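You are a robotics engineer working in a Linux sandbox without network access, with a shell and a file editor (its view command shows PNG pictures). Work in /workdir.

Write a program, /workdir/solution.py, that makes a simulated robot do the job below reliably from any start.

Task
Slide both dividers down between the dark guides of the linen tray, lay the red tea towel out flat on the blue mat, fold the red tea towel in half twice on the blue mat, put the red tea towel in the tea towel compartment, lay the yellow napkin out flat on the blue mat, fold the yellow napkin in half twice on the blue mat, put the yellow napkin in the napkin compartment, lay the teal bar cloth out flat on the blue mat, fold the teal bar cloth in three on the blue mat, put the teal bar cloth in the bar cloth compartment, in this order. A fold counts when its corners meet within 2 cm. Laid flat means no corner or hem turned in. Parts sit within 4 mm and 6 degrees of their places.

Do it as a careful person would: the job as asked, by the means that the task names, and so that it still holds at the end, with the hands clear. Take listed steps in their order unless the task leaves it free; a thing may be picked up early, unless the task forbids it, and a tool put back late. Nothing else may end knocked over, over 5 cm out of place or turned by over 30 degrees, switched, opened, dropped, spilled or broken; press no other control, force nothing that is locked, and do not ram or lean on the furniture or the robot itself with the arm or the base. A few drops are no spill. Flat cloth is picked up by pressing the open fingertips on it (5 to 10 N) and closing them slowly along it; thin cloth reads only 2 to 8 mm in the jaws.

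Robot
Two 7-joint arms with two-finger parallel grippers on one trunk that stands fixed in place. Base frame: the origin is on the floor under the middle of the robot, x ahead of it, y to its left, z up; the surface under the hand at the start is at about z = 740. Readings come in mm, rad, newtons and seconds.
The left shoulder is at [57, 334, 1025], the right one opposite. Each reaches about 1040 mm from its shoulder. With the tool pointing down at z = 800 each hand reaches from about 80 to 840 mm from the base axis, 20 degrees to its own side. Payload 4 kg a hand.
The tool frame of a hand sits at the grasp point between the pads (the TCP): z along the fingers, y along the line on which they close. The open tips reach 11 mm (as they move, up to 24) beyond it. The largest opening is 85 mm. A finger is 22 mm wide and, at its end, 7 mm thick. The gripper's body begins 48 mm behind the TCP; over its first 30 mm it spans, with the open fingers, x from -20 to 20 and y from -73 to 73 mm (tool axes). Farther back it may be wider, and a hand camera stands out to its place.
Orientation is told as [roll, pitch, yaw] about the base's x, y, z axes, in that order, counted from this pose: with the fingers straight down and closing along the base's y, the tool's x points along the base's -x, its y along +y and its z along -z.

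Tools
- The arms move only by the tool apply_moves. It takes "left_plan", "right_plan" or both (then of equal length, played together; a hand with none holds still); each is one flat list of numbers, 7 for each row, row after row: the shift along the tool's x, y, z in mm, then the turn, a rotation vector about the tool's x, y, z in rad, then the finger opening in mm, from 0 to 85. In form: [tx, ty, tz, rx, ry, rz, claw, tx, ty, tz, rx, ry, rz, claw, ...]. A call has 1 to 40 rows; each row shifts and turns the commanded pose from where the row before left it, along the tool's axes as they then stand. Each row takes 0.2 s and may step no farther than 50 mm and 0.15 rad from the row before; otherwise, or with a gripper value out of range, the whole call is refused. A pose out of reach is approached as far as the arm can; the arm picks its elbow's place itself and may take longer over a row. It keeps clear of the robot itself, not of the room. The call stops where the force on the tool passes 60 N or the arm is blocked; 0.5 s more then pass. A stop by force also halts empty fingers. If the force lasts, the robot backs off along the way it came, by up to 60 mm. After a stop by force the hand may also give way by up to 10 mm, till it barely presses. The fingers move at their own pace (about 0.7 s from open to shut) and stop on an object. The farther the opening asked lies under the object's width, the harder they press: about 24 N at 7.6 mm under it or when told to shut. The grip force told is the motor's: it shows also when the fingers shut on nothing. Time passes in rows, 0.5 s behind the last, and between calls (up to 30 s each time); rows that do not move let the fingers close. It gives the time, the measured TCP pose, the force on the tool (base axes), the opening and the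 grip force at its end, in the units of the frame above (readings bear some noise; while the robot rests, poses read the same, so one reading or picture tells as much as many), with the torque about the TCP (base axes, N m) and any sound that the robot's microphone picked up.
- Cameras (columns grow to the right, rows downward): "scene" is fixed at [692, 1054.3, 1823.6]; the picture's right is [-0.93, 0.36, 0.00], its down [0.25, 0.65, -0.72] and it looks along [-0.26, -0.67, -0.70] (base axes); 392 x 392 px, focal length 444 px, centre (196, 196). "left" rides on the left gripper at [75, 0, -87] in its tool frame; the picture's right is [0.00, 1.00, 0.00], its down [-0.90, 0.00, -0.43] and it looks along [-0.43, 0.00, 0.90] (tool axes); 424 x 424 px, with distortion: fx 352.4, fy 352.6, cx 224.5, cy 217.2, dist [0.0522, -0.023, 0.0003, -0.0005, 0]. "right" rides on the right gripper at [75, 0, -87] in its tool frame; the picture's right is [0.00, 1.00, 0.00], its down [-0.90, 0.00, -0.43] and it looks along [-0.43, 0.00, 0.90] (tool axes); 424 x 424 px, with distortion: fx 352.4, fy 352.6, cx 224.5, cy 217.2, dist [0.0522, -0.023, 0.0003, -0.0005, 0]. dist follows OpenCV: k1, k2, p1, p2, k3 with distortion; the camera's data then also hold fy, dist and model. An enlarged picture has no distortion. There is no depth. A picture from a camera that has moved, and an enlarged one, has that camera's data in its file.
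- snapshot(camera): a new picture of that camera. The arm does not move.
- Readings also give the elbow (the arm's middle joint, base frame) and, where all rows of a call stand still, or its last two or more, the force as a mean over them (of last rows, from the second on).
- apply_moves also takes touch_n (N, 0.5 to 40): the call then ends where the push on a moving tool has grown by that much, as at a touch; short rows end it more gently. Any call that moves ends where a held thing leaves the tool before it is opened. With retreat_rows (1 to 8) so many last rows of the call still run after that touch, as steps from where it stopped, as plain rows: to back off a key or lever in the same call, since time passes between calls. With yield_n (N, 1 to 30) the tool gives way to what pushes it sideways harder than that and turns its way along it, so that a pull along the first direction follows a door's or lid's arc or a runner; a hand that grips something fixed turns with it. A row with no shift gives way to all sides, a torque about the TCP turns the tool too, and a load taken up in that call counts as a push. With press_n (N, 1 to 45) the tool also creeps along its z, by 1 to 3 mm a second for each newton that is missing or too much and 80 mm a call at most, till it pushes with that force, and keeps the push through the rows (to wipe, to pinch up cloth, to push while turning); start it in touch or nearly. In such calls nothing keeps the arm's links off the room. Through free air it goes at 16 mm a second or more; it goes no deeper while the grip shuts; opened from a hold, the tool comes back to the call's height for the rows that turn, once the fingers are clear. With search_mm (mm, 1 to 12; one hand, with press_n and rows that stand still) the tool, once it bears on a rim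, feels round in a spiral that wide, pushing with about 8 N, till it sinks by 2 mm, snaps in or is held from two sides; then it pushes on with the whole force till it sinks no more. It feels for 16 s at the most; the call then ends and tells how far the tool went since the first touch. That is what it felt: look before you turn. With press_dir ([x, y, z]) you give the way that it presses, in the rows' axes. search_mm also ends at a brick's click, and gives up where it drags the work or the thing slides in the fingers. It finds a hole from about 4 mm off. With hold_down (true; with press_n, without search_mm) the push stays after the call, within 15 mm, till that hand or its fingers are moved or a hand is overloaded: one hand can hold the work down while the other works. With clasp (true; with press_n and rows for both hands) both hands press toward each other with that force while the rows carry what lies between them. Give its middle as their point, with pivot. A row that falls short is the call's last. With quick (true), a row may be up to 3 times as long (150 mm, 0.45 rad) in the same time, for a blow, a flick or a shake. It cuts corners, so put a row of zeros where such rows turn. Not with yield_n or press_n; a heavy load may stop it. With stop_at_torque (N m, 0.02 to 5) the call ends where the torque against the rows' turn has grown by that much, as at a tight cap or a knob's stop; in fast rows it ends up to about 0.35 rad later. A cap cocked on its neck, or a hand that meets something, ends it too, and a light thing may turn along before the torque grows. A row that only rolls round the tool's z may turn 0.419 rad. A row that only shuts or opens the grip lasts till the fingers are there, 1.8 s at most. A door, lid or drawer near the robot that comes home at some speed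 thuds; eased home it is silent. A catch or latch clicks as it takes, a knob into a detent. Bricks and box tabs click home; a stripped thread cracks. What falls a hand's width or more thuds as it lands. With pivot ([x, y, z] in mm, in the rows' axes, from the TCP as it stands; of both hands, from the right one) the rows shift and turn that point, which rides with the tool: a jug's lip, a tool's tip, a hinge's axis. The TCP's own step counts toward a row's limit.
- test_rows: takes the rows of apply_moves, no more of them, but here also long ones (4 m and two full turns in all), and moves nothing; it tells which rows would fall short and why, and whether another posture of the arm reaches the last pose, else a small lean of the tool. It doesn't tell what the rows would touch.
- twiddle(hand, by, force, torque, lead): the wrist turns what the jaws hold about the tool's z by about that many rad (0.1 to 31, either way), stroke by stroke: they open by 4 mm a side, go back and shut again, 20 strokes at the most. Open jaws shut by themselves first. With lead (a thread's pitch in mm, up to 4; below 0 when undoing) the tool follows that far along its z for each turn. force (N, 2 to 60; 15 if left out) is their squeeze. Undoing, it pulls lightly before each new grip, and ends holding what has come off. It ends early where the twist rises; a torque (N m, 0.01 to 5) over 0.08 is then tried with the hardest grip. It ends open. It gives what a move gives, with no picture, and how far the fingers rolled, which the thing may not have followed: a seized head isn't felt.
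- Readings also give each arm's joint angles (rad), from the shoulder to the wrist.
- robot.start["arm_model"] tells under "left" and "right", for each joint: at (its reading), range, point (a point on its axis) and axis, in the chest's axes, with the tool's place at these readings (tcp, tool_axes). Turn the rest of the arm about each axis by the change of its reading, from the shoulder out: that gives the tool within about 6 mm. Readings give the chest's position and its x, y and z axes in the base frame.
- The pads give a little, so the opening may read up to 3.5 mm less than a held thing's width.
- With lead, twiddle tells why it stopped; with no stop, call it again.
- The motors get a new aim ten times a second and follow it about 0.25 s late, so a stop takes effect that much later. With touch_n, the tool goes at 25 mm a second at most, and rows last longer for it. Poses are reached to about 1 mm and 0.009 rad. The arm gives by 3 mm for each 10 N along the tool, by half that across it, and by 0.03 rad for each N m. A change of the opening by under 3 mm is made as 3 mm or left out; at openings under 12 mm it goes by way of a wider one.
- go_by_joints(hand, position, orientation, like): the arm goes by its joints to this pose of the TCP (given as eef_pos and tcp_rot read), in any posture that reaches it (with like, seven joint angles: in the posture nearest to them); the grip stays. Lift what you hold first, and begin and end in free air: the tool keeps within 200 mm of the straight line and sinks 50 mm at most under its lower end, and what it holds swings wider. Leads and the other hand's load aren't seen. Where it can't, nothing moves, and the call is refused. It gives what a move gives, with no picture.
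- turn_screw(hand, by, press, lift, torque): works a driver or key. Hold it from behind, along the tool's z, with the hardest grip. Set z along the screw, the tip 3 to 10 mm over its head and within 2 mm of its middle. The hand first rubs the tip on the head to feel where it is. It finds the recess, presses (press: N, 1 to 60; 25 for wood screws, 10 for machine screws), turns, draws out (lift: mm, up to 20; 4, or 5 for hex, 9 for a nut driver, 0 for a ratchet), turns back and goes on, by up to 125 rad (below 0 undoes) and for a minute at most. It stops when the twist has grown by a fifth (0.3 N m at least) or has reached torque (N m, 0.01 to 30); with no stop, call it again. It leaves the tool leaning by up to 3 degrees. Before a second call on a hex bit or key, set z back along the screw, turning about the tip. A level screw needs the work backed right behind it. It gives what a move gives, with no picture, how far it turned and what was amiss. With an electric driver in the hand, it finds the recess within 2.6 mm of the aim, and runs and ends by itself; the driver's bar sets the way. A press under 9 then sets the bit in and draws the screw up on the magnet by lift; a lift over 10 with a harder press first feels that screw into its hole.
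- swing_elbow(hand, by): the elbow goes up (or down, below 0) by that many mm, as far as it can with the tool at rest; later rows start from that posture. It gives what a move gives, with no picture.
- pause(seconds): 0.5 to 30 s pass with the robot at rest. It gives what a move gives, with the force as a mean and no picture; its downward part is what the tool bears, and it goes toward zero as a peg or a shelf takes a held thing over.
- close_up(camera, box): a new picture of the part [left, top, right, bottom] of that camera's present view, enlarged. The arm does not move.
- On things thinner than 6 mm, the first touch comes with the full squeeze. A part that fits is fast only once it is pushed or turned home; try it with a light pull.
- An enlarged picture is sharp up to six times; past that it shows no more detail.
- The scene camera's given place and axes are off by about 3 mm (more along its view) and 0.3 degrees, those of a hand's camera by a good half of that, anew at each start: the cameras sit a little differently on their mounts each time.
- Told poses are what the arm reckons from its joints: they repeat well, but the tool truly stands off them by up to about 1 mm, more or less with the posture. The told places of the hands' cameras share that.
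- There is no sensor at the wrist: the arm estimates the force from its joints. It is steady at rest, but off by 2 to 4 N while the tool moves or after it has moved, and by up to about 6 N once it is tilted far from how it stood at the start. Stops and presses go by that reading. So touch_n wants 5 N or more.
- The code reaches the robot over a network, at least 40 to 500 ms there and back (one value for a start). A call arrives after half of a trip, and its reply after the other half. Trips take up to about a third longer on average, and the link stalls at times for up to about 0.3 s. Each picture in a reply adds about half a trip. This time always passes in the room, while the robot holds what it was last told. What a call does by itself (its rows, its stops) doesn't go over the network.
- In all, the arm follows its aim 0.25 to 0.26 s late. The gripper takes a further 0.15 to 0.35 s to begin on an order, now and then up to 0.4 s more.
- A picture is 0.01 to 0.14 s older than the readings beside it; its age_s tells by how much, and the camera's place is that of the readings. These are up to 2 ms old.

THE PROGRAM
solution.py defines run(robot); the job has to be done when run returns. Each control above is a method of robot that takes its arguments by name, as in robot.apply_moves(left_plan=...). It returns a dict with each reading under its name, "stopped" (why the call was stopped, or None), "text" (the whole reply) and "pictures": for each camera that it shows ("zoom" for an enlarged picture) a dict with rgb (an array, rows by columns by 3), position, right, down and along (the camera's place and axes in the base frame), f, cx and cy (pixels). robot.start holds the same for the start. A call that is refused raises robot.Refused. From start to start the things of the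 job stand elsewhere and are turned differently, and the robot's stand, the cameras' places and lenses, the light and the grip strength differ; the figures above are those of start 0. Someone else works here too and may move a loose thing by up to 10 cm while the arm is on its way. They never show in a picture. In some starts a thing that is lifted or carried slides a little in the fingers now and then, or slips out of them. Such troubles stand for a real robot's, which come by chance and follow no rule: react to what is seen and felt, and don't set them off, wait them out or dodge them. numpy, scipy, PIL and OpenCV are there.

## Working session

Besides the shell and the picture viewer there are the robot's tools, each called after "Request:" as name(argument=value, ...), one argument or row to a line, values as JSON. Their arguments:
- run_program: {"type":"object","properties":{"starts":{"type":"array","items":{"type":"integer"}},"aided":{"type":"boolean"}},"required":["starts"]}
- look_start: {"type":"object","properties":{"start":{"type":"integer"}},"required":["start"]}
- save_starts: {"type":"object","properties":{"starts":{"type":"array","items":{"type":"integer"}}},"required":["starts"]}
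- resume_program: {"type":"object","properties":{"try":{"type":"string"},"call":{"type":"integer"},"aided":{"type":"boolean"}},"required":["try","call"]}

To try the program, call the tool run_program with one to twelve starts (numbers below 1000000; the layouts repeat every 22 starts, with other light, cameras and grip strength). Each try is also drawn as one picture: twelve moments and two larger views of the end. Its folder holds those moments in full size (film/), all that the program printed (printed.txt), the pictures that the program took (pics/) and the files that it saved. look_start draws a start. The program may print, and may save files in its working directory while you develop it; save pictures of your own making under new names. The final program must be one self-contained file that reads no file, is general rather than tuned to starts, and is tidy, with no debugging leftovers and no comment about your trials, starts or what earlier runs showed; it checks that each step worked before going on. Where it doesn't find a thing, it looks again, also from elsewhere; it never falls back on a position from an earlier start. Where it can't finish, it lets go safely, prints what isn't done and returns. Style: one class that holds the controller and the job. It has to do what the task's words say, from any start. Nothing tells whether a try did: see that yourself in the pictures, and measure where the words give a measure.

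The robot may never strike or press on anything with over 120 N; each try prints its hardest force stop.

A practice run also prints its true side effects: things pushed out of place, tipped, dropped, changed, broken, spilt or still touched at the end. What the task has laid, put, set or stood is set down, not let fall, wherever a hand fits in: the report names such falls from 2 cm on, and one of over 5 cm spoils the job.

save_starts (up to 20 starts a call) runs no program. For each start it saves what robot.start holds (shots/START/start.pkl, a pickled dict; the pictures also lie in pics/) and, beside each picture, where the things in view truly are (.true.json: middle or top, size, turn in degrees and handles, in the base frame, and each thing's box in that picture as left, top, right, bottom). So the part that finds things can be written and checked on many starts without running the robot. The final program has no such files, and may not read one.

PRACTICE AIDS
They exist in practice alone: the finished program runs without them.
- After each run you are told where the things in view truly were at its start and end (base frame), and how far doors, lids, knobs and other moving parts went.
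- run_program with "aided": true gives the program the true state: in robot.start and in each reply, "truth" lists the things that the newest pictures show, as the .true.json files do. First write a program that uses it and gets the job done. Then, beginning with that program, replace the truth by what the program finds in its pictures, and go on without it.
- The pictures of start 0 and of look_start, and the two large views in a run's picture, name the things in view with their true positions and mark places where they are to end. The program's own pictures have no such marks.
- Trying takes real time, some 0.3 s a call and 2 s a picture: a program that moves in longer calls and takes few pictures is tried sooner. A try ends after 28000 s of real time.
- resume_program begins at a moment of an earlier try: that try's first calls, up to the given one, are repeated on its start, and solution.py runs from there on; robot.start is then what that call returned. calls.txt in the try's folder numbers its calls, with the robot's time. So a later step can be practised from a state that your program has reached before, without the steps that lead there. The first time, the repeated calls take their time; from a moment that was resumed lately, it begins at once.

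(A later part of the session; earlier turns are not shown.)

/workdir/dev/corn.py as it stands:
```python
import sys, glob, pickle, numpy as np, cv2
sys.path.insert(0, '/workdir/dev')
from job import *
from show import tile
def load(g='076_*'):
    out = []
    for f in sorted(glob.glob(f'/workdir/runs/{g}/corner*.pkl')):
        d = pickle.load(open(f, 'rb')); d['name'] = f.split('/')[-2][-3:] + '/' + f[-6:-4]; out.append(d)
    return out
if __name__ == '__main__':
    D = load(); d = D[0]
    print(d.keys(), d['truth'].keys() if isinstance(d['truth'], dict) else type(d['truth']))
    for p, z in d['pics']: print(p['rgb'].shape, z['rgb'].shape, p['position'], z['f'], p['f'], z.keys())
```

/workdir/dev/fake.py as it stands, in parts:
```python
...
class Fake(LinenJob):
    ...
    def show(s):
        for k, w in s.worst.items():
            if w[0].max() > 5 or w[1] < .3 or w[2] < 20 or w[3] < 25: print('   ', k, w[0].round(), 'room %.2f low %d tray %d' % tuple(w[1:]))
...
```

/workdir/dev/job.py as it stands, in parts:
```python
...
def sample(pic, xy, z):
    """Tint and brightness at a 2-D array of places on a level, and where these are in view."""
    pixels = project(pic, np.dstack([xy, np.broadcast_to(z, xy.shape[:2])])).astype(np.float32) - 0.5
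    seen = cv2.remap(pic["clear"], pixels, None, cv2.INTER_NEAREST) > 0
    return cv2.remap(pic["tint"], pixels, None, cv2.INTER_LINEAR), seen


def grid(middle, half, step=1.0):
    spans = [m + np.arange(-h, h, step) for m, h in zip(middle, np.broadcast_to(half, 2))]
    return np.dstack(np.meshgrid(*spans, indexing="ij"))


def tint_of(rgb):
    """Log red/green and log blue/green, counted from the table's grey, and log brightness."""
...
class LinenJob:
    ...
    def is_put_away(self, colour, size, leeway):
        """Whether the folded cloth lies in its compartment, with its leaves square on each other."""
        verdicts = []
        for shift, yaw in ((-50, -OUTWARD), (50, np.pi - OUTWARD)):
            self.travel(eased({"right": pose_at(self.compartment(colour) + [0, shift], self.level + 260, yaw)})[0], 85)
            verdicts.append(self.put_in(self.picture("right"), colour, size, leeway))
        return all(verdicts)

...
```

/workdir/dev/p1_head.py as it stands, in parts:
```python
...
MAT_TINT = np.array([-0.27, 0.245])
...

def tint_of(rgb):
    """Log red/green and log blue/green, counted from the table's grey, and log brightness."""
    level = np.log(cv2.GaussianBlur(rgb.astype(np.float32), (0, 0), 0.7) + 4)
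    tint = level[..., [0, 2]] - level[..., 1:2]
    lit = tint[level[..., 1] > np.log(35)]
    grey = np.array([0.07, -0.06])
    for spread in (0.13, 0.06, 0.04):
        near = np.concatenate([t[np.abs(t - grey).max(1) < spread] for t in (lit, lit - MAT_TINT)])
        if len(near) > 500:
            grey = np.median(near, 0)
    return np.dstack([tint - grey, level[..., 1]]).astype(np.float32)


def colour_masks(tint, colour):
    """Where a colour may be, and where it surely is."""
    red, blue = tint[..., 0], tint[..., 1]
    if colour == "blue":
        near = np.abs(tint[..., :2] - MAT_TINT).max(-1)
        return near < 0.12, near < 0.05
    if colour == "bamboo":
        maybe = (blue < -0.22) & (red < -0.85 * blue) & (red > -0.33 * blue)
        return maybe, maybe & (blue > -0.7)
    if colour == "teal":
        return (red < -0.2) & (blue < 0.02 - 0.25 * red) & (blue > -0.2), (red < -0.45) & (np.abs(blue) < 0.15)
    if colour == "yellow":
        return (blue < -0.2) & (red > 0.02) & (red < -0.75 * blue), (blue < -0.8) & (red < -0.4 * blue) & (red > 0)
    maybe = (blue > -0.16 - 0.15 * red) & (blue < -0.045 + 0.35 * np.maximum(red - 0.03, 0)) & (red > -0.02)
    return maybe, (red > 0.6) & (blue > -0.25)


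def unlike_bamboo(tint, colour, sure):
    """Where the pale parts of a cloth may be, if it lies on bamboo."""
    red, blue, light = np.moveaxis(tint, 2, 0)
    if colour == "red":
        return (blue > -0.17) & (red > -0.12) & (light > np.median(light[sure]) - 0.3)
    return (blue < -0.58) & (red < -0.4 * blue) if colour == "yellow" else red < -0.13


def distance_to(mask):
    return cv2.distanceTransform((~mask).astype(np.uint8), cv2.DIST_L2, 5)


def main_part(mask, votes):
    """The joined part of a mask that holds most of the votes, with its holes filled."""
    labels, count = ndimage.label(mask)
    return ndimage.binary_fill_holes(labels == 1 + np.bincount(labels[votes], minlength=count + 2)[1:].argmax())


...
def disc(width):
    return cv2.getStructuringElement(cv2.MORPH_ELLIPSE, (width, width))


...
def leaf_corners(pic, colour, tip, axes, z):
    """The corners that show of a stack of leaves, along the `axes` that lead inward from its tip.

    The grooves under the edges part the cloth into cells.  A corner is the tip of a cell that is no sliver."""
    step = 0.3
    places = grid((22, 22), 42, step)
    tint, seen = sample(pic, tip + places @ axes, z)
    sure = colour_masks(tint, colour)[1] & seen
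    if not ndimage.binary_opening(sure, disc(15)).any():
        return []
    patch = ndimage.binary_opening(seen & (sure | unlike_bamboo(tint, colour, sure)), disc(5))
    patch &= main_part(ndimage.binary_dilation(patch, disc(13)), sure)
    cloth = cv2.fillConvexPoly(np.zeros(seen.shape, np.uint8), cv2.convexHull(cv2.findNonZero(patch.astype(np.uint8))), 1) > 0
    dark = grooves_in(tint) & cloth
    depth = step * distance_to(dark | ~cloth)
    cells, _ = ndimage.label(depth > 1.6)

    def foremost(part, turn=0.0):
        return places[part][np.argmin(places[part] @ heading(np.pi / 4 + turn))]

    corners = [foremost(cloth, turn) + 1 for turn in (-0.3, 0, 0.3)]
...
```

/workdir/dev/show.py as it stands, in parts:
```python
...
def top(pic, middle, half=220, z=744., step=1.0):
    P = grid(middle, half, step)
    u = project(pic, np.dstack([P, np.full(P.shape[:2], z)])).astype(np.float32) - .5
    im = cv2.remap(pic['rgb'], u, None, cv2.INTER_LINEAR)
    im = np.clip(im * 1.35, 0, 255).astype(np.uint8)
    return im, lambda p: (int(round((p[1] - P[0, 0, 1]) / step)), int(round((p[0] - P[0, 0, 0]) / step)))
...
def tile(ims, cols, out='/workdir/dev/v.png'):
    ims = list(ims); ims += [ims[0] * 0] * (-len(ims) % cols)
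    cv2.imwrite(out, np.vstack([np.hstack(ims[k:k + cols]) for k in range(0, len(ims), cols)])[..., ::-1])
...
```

```bash
cd /workdir/dev; python3 - <<'E'
from corn import *
import show
q=lambda v:np.round(np.percentile(v,[2,50,98]),2)
for d in load():
    if d['colour']!='yellow' or d['name'][-2:] not in('01','02'): continue
    P=np.array(d['truth']['own_corners'],float); w,z=d['pics'][1]
    pic=dict(z,tint=tint_of(z['rgb']),clear=np.ones((424,424),np.uint8))
    t,seen=sample(pic,P[:,:2].max(0)+grid((20,20),15,.5),746.)
    pw=dict(w,tint=tint_of(w['rgb']),clear=np.ones((424,424),np.uint8)); tw,_=sample(pw,P[:,:2].max(0)+grid((20,20),15,.5),746.)
    print(d['name'],'red',q(t[...,0]),'blue',q(t[...,1]),'ratio',q(-t[...,0]/t[...,1]),'wide',q(tw[...,1]),z['rgb'].max((0,1)))
for f in sorted(glob.glob('/workdir/runs/07[45]_*/shot*is_put_away.pkl'))[::4]:
    d=show.load(f); T=[t for t in d['truth'] if 'own_corners' in t and t['centre'][1]<d['mat'][1]-280 and 'yellow' in t['name']]
    if not T: continue
    P=np.array(T[0]['own_corners'],float); pic=d['pic']
    t,seen=sample(pic,P[:,:2].min(0)+[25,-35]+grid((0,0),15,1.),748.); c,_=sample(pic,P[:,:2].max(0)+grid((30,30),15,1.),752.)
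    print(f.split('/')[-2],'floor red',q(t[...,0]),'blue',q(t[...,1]),'ratio',q(-t[...,0]/t[...,1]),'| cloth',q(c[...,0])[1],q(c[...,1]),q(-c[...,0]/c[...,1]))
E
```

```text
145/01 red [0.18 0.19 0.2 ] blue [-0.78 -0.66 -0.62] ratio [0.26 0.29 0.31] wide [-0.8  -0.68 -0.63] [170 130  84]
145/02 red [0. 0. 0.] blue [0. 0. 0.] ratio [nan nan nan] wide [-1.2  -0.74  0.24] [175 140  97]
147/01 red [0.17 0.18 0.2 ] blue [-0.75 -0.65 -0.57] ratio [0.26 0.28 0.31] wide [-0.76 -0.66 -0.58] [198 162 111]
147/02 red [0.18 0.19 0.2 ] blue [-0.86 -0.73 -0.68] ratio [0.23 0.26 0.28] wide [-0.89 -0.76 -0.7 ] [231 181 115]
150/01 red [0.15 0.18 0.2 ] blue [-0.81 -0.62 -0.43] ratio [0.24 0.29 0.35] wide [-0.82 -0.63 -0.45] [227 188 130]
150/02 red [0.13 0.16 0.38] blue [-1.04 -0.52 -0.34] ratio [0.29 0.33 0.4 ] wide [-1.27 -0.53 -0.37] [232 198 161]
152/01 red [0.16 0.19 0.44] blue [-1.83 -0.68 -0.46] ratio [0.23 0.28 0.34] wide [-1.41 -0.69 -0.48] [197 166 111]
152/02 red [0.16 0.18 0.2 ] blue [-0.76 -0.6  -0.48] ratio [0.26 0.3  0.34] wide [-0.76 -0.61 -0.49] [204 169 109]
154/01 red [0.15 0.17 0.2 ] blue [-0.75 -0.59 -0.47] ratio [0.25 0.29 0.34] wide [-0.75 -0.59 -0.48] [203 161 104]
154/02 red [0.13 0.16 0.18] blue [-0.66 -0.55 -0.35] ratio [0.27 0.3  0.38] wide [-0.66 -0.55 -0.36] [239 196 134]
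155/01 red [0.16 0.2  0.21] blue [-0.82 -0.73 -0.53] ratio [0.25 0.27 0.31] wide [-0.82 -0.74 -0.55] [189 146  90]
155/02 red [0.16 0.18 0.19] blue [-0.73 -0.63 -0.52] ratio [0.25 0.28 0.32] wide [-0.74 -0.65 -0.53] [202 158  97]
074_start121 floor red [0.17 0.19 0.22] blue [-0.34 -0.28 -0.25] ratio [0.62 0.68 0.73] | cloth 0.25 [-1.1  -1.05 -0.99] [0.23 0.23 0.25]
074_start131 floor red [0.17 0.19 0.23] blue [-0.36 -0.27 -0.25] ratio [0.62 0.68 0.72] | cloth 0.24 [-1.11 -1.06 -0.99] [0.22 0.23 0.24]
075_start133 floor red [0.18 0.21 0.25] blue [-0.39 -0.31 -0.27] ratio [0.61 0.67 0.71] | cloth 0.24 [-1.08 -1.05 -1.  ] [0.22 0.23 0.24]
075_start135 floor red [0.16 0.18 0.22] blue [-0.35 -0.27 -0.24] ratio [0.59 0.68 0.79] | cloth 0.24 [-1.15 -1.08 -1.02] [0.2  0.22 0.25]<stdin>:10: RuntimeWarning: invalid value encountered in divide
```

```bash
cd /workdir/dev; python3 - <<'E'
s=open('p1_head.py').read()
a=s.index('def tint_of'); b=s.index('def colour_masks')
s=s[:a]+'''def tint_of(rgb):
    """Log red/green and log blue/green, counted from the table's grey, and log brightness; and that grey."""
    level = np.log(cv2.GaussianBlur(rgb.astype(np.float32), (0, 0), 0.7) + 4)
    tint = level[..., [0, 2]] - level[..., 1:2]
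    lit = tint[level[..., 1] > np.log(35)]
    grey = np.array([0.07, -0.06])
    for spread in (0.13, 0.06, 0.04):
        near = np.concatenate([t[np.abs(t - grey).max(1) < spread] for t in (lit, lit - MAT_TINT)])
        if len(near) > 500:
            grey = np.median(near, 0)
    return np.dstack([tint - grey, level[..., 1]]).astype(np.float32)


'''+s[b:]
a=s.index('def tint_of'); b=s.index('def colour_masks')
s=s[:a]+'''def logs_of(rgb):
    """Log red/green, log blue/green and log brightness."""
    level = np.log(cv2.GaussianBlur(rgb.astype(np.float32), (0, 0), 0.7) + 4)
    return np.dstack([level[..., [0, 2]] - level[..., 1:2], level[..., 1]])


def grey_of(rgb):
    """What a camera makes of the table's grey, judged by the table and the mat."""
    logs = logs_of(rgb)
    lit, grey = logs[logs[..., 2] > np.log(35), :2], np.array([0.07, -0.06])
    for spread in (0.13, 0.06, 0.04):
        near = np.concatenate([t[np.abs(t - grey).max(1) < spread] for t in (lit, lit - MAT_TINT)])
        if len(near) > 500:
            grey = np.median(near, 0)
    return grey


def tint_of(rgb, grey=None):
    return logs_of(rgb) - np.r_[grey_of(rgb) if grey is None else grey, 0].astype(np.float32)


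'''+s[b:]
a=s.index('def unlike_bamboo'); b=s.index('def distance_to')
s=s[:a]+'''def unlike_bamboo(tint, colour):
    """Where a cloth may be that lies on bamboo or on the mat, with its pale parts and its sheen."""
    red, blue, light = np.moveaxis(tint, 2, 0)
    if colour == "red":
        return (blue > -0.17) & (red > -0.12) & ((light > np.median(light) - 0.4) | (red > 0.5))
    return (blue < -0.33) & (red < -0.44 * blue) if colour == "yellow" else red < -0.13


'''+s[b:]
s=s.replace('''    sure = colour_masks(tint, colour)[1] & seen
    if not ndimage.binary_opening(sure, disc(15)).any():
        return []
    patch = ndimage.binary_opening(seen & (sure | unlike_bamboo(tint, colour, sure)), disc(5))
    patch &= main_part(ndimage.binary_dilation(patch, disc(13)), sure)
''','''    patch = ndimage.binary_opening(seen & unlike_bamboo(tint, colour), disc(5))
    if not patch.any():
        return []
    patch &= main_part(ndimage.binary_dilation(patch, disc(13)), patch)
''')
open('p1_head.py','w').write(s)
s=open('p6_flow.py').read()
s=s.replace("unlike_bamboo(tint, colour, sure)","unlike_bamboo(tint, colour)")
open('p6_flow.py','w').write(s)
E
grep -n "unlike_bamboo" p?_*.py; ./build.sh; python3 corn4.py yellow,red 1
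python3 - <<'E'
from show import *
import glob
ims=[]
for f in sorted(glob.glob('/workdir/runs/07[45]_*/shot*is_put_away.pkl'))[::2]:
    d=load(f); T=[t for t in d['truth'] if 'own_corners' in t and t['centre'][1]<d['mat'][1]-280]
    pose=d['pose']['right']
    if not T: continue
    t=min(T,key=lambda t:abs(t['centre'][0]-pose[0])); colour=t['name'].split()[0]
    mid=np.array([pose[0],d['mat'][1]-420])
    im,px=top(d['pic'],mid,(115,160),d['level']+10,1.0)
    ref=load(sorted(glob.glob(f.rsplit('/',1)[0]+'/shot*_find_mat.pkl'))[-1])['pic']; g=grey_of(ref['rgb'])
    print(f.split('/')[-2], ref['camera'], g.round(2), grey_of(d['pic']['rgb']).round(2))
    d['pic']['tint']=tint_of(d['pic']['rgb'],g)
    m=unlike_bamboo(sample(d['pic'],grid(mid,(115,160)),d['level']+10)[0],colour)
    im[m]=im[m]//2+np.array([0,120,0],np.uint8)
    cv2.putText(im,f.split('/')[-2],(3,12),0,.45,(255,255,255)); ims.append(im)
tile(ims,5)
E
```

```text
p1_head.py:274:def unlike_bamboo(tint, colour):
p1_head.py:364:    patch = ndimage.binary_opening(seen & unlike_bamboo(tint, colour), disc(5))
p6_flow.py:37:        maybe = unlike_bamboo(tint, colour) & seen & (np.abs(inside) < INSIDE / 2 + 6).all(-1) & (distance_to(sure) < 26)
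5.1 6.0 146/03r; 6.3 8.0 152/01y; 6.7 4.4 149/01r; 7.2 7.9 146/02r; 9.4 3.4 153/01r; 10.2 11.6 146/01r; 12.0 12.0 150/01y; 12.0 14.9 154/05y; 12.2 0.4 145/04y; 13.2 17.4 154/01y; 14.0 18.3 153/02r; 14.4 11.0 147/02y; 14.8 17.7 151/01r; 15.1 18.0 145/01y; 15.2 16.6 147/01y; 16.0 17.2 151/03r; 16.0 17.7 151/04r; 16.1 19.0 151/02r; 17.0 16.8 146/04r; 18.4 23.8 153/03r; 19.1 29.8 151/05r; 20.0 19.2 152/02y; 20.2 24.2 154/02y; 20.4 24.0 154/06y; 20.5 16.8 145/03y; 20.6 19.0 155/01y; 21.0 23.7 146/05r; 22.2 26.1 152/03y; 28.2 31.1 155/02y; 29.0 29.5 155/03y; 30.9 36.0 155/05y; 31.3 32.6 146/06r; 33.1 13.5 149/03r; 34.9 38.1 152/04y; 35.0 38.8 154/03y; 36.3 39.3 155/04y; 37.5 27.4 155/06y; 39.3 40.8 147/03y; 40.0 42.0 155/07y; 41.4 44.6 147/04y; 42.5 47.4 153/04r; 45.2 42.8 150/02y; 46.5 51.9 147/05y; 64.2 26.2 149/04r;
074_start121 right [ 0.04 -0.04] [ 0.04 -0.04]
074_start124 right [ 0.09 -0.05] [ 0.08 -0.05]
074_start131 right [ 0.08 -0.06] [ 0.08 -0.07]
075_start132 right [ 0.09 -0.08] [ 0.09 -0.08]
075_start133 right [ 0.07 -0.04] [ 0.07 -0.04]
075_start135 right [ 0.09 -0.07] [ 0.09 -0.08]
075_start135 right [ 0.09 -0.07] [ 0.09 -0.07]
075_start137 right [ 0.07 -0.08] [ 0.07 -0.08]
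075_start138 right [ 0.09 -0.07] [ 0.09 -0.07]
075_start139 right [ 0.1  -0.08] [ 0.1  -0.09]
075_start139 right [ 0.1  -0.08] [ 0.1  -0.09]
075_start139 right [ 0.1  -0.08] [ 0.1  -0.08]
075_start140 right [ 0.03 -0.05] [ 0.03 -0.06]
075_start141 right [ 0.12 -0.1 ] [ 0.12 -0.09]
075_start143 right [ 0.05 -0.05] [ 0.05 -0.05]
```

View /workdir/dev/v.png

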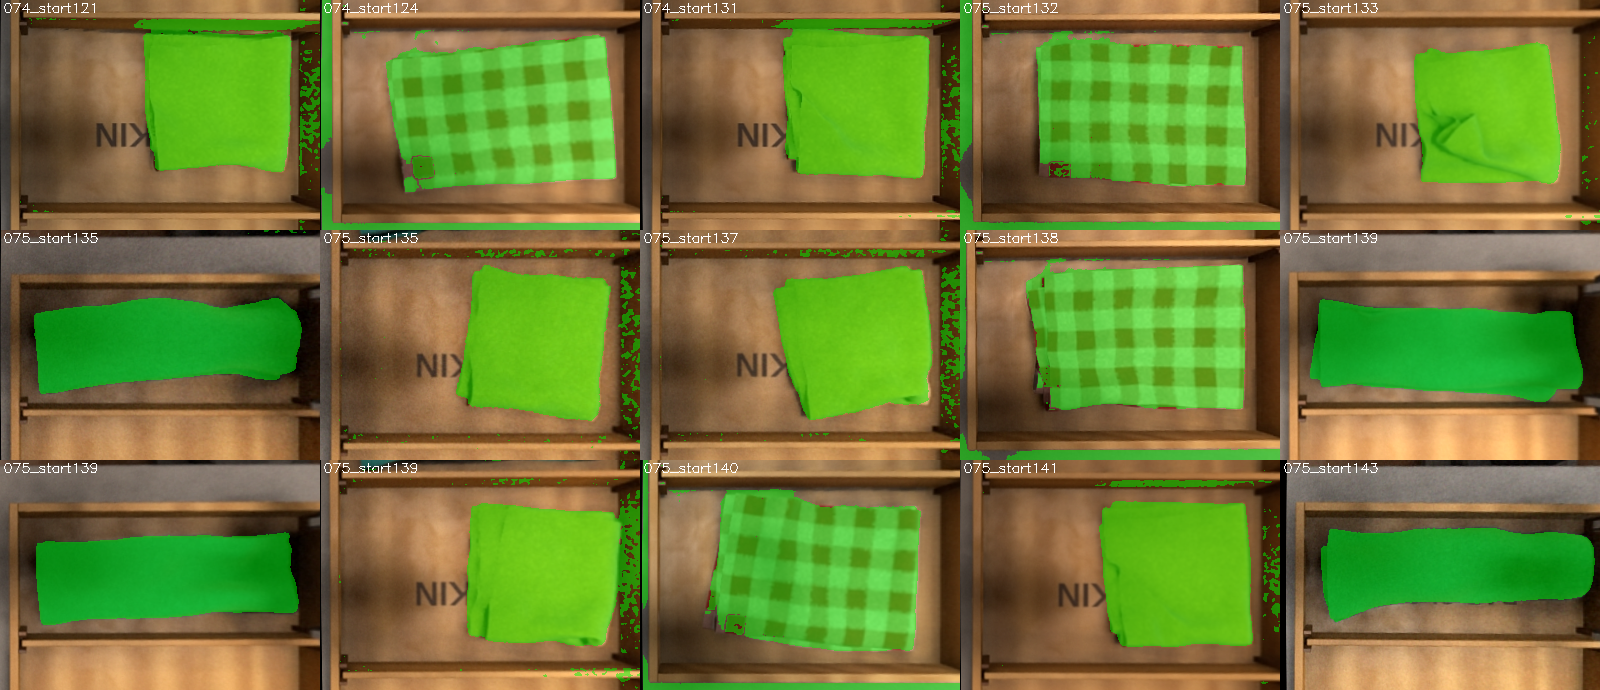

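```bash
cd /workdir; grep -h "RES put teal\|RES stage teal" runs/07[345]_*/log.txt | cut -c1-190; cd dev; python3 - <<'E'
from show import *
import glob
q=lambda v:np.round(np.percentile(v,[3,50,97]),2)
for f in sorted(glob.glob('/workdir/runs/07[45]_*/shot*is_put_away.pkl')):
    d=load(f); T=[t for t in d['truth'] if 'own_corners' in t and t['centre'][1]<d['mat'][1]-280 and 'red' in t['name']]
    if not T: continue
    P=np.array(T[0]['own_corners'],float); pic=d['pic']
    t,seen=sample(pic,P[:,:2].min(0)+[-5,-5]+grid((0,0),(3,25),1.),748.); c,_=sample(pic,P[:,:2].max(0)+grid((50,50),45,1.),752.)
    w=c[c[...,0]<0.09]; p=c[(c[...,0]>0.15)&(c[...,0]<0.4)]
    print(f.split('/')[-2],'floor',q(t[...,0]),q(t[...,1]),q(t[...,2]),'| white',q(w[:,0]),q(w[:,1]),q(w[:,2])[1],'| pink',q(p[:,0]),q(p[:,1]),q(p[:,2])[1])
E
```

```text
[207   442  830] RES stage teal 0 (1.0, 749.0, [[544, 129, 746], [537, -109, 749], [289, -110, 748], [298, 139, 746]]) pairs [238. 238. 248. 246.] spread 349.0
[219   464  869] RES stage teal 1 (0.39, 773.0, [[546, 129, 746], [538, -112, 747], [454, -117, 773], [456, 128, 763]]) pairs [90. 84. 84. 90.] spread 263.0
[232   495  963] RES put teal [0.60, 1.24, -0.33] (0.32, 785.0, [[379, -391, 751], [392, -622, 752], [314, -636, 774], [296, -396, 757]]) spread 253.0
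[234   501  968] RES put teal [0.57, 1.05, 0.00] (0.32, 785.0, [[379, -391, 751], [392, -622, 752], [314, -636, 774], [296, -396, 757]]) spread 253.0
[194   332  728] RES stage teal 0 (1.0, 750.0, [[573, -66, 750], [328, -58, 748], [336, 191, 748], [584, 171, 746]]) pairs [237. 245. 249. 237.] spread 350.0
[210   368  793] RES stage teal 1 (0.36, 777.0, [[575, -71, 745], [500, -62, 769], [498, 181, 773], [589, 173, 746]]) pairs [76. 76. 91. 91.] spread 264.0
[223   396  896] RES put teal [0.21, 1.66, -0.02] (0.34, 781.0, [[427, -590, 751], [359, -578, 771], [365, -341, 767], [450, -353, 751]]) spread 257.0
[225   402  902] RES put teal [0.28, 0.55, -0.06] (0.34, 781.0, [[427, -590, 751], [359, -578, 771], [365, -341, 767], [450, -353, 751]]) spread 257.0
[282   541 1222] RES stage teal 0 (1.0, 749.0, [[577, 179, 747], [573, -63, 747], [328, -62, 747], [331, 186, 745]]) pairs [242. 242. 245. 246.] spread 347.0
[294   559 1255] RES stage teal 1 (0.34, 770.0, [[577, 179, 746], [572, -65, 745], [499, -66, 770], [496, 175, 765]]) pairs [81. 73. 73. 81.] spread 257.0
[307   588 1339] RES put teal [0.54, 0.81, -1.68] (0.32, 779.0, [[431, -339, 752], [435, -569, 751], [364, -583, 770], [354, -347, 774]]) spread 253.0
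[309   594 1343] RES put teal [0.43, 0.94, -0.01] (0.32, 779.0, [[431, -339, 752], [435, -569, 751], [364, -583, 770], [354, -347, 774]]) spread 253.0
[347   568 1044] RES stage teal none (0.36, 790.0, [[414, 74, 755], [450, -22, 748], [519, 42, 745], [432, 15, 745]]) pairs [62. 41. 91. 41.] spread 110.0
[421   723 1398] RES stage teal 0 (1.0, 749.0, [[533, -65, 745], [536, 175, 745], [291, 182, 745], [289, -67, 745]]) pairs [240. 240. 245. 244.] spread 346.0
[437   759 1449] RES stage teal 1 (0.39, 768.0, [[531, -70, 745], [535, 177, 745], [464, 184, 750], [438, -56, 748]]) pairs [94. 71. 71. 94.] spread 263.0
[450   786 1528] RES put teal [0.97, 1.74, 2.00] (0.31, 782.0, [[390, -517, 751], [358, -286, 751], [305, -280, 754], [298, -522, 753]]) spread 252.0
[452   792 1532] RES put teal [1.34, 0.74, -2.34] (0.31, 782.0, [[390, -517, 751], [358, -286, 751], [305, -280, 754], [298, -522, 753]]) spread 252.0
074_start124 floor [0.16 0.18 0.2 ] [-0.3  -0.24 -0.19] [4.48 4.54 4.62] | white [0.04 0.05 0.09] [-0.09 -0.08 -0.07] 4.84 | pink [0.16 0.24 0.37] [-0.09 -0.08 -0.07] 4.55
075_start132 floor [0.13 0.17 0.18] [-0.26 -0.22 -0.13] [4.44 4.52 4.6 ] | white [0.03 0.05 0.08] [-0.09 -0.08 -0.07] 4.88 | pink [0.17 0.24 0.37] [-0.09 -0.08 -0.06] 4.58
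075_start132 floor [0.22 0.25 0.57] [-0.48 -0.42 -0.17] [3.88 4.2  4.33] | white [0.04 0.05 0.09] [-0.09 -0.08 -0.07] 4.68 | pink [0.16 0.24 0.36] [-0.09 -0.08 -0.06] 4.37
075_start138 floor [0.14 0.17 0.19] [-0.27 -0.23 -0.16] [4.48 4.59 4.64] | white [0.03 0.04 0.08] [-0.08 -0.08 -0.06] 4.93 | pink [0.17 0.24 0.37] [-0.09 -0.07 -0.06] 4.62
075_start138 floor [0.23 0.25 0.29] [-0.51 -0.43 -0.4 ] [4.13 4.32 4.44] | white [0.04 0.05 0.09] [-0.09 -0.08 -0.07] 4.81 | pink [0.17 0.24 0.37] [-0.09 -0.08 -0.07] 4.52
075_start140 floor [0.09 0.14 0.17] [-0.24 -0.18 -0.09] [3.99 4.34 4.62] | white [0.04 0.05 0.09] [-0.09 -0.08 -0.07] 4.81 | pink [0.16 0.24 0.37] [-0.09 -0.08 -0.07] 4.5
075_start140 floor [0.12 0.23 0.44] [-0.44 -0.37 -0.1 ] [3.42 4.09 4.67] | white [0.03 0.04 0.09] [-0.08 -0.08 -0.07] 4.87 | pink [0.16 0.24 0.37] [-0.1  -0.08 -0.06] 4.55
```

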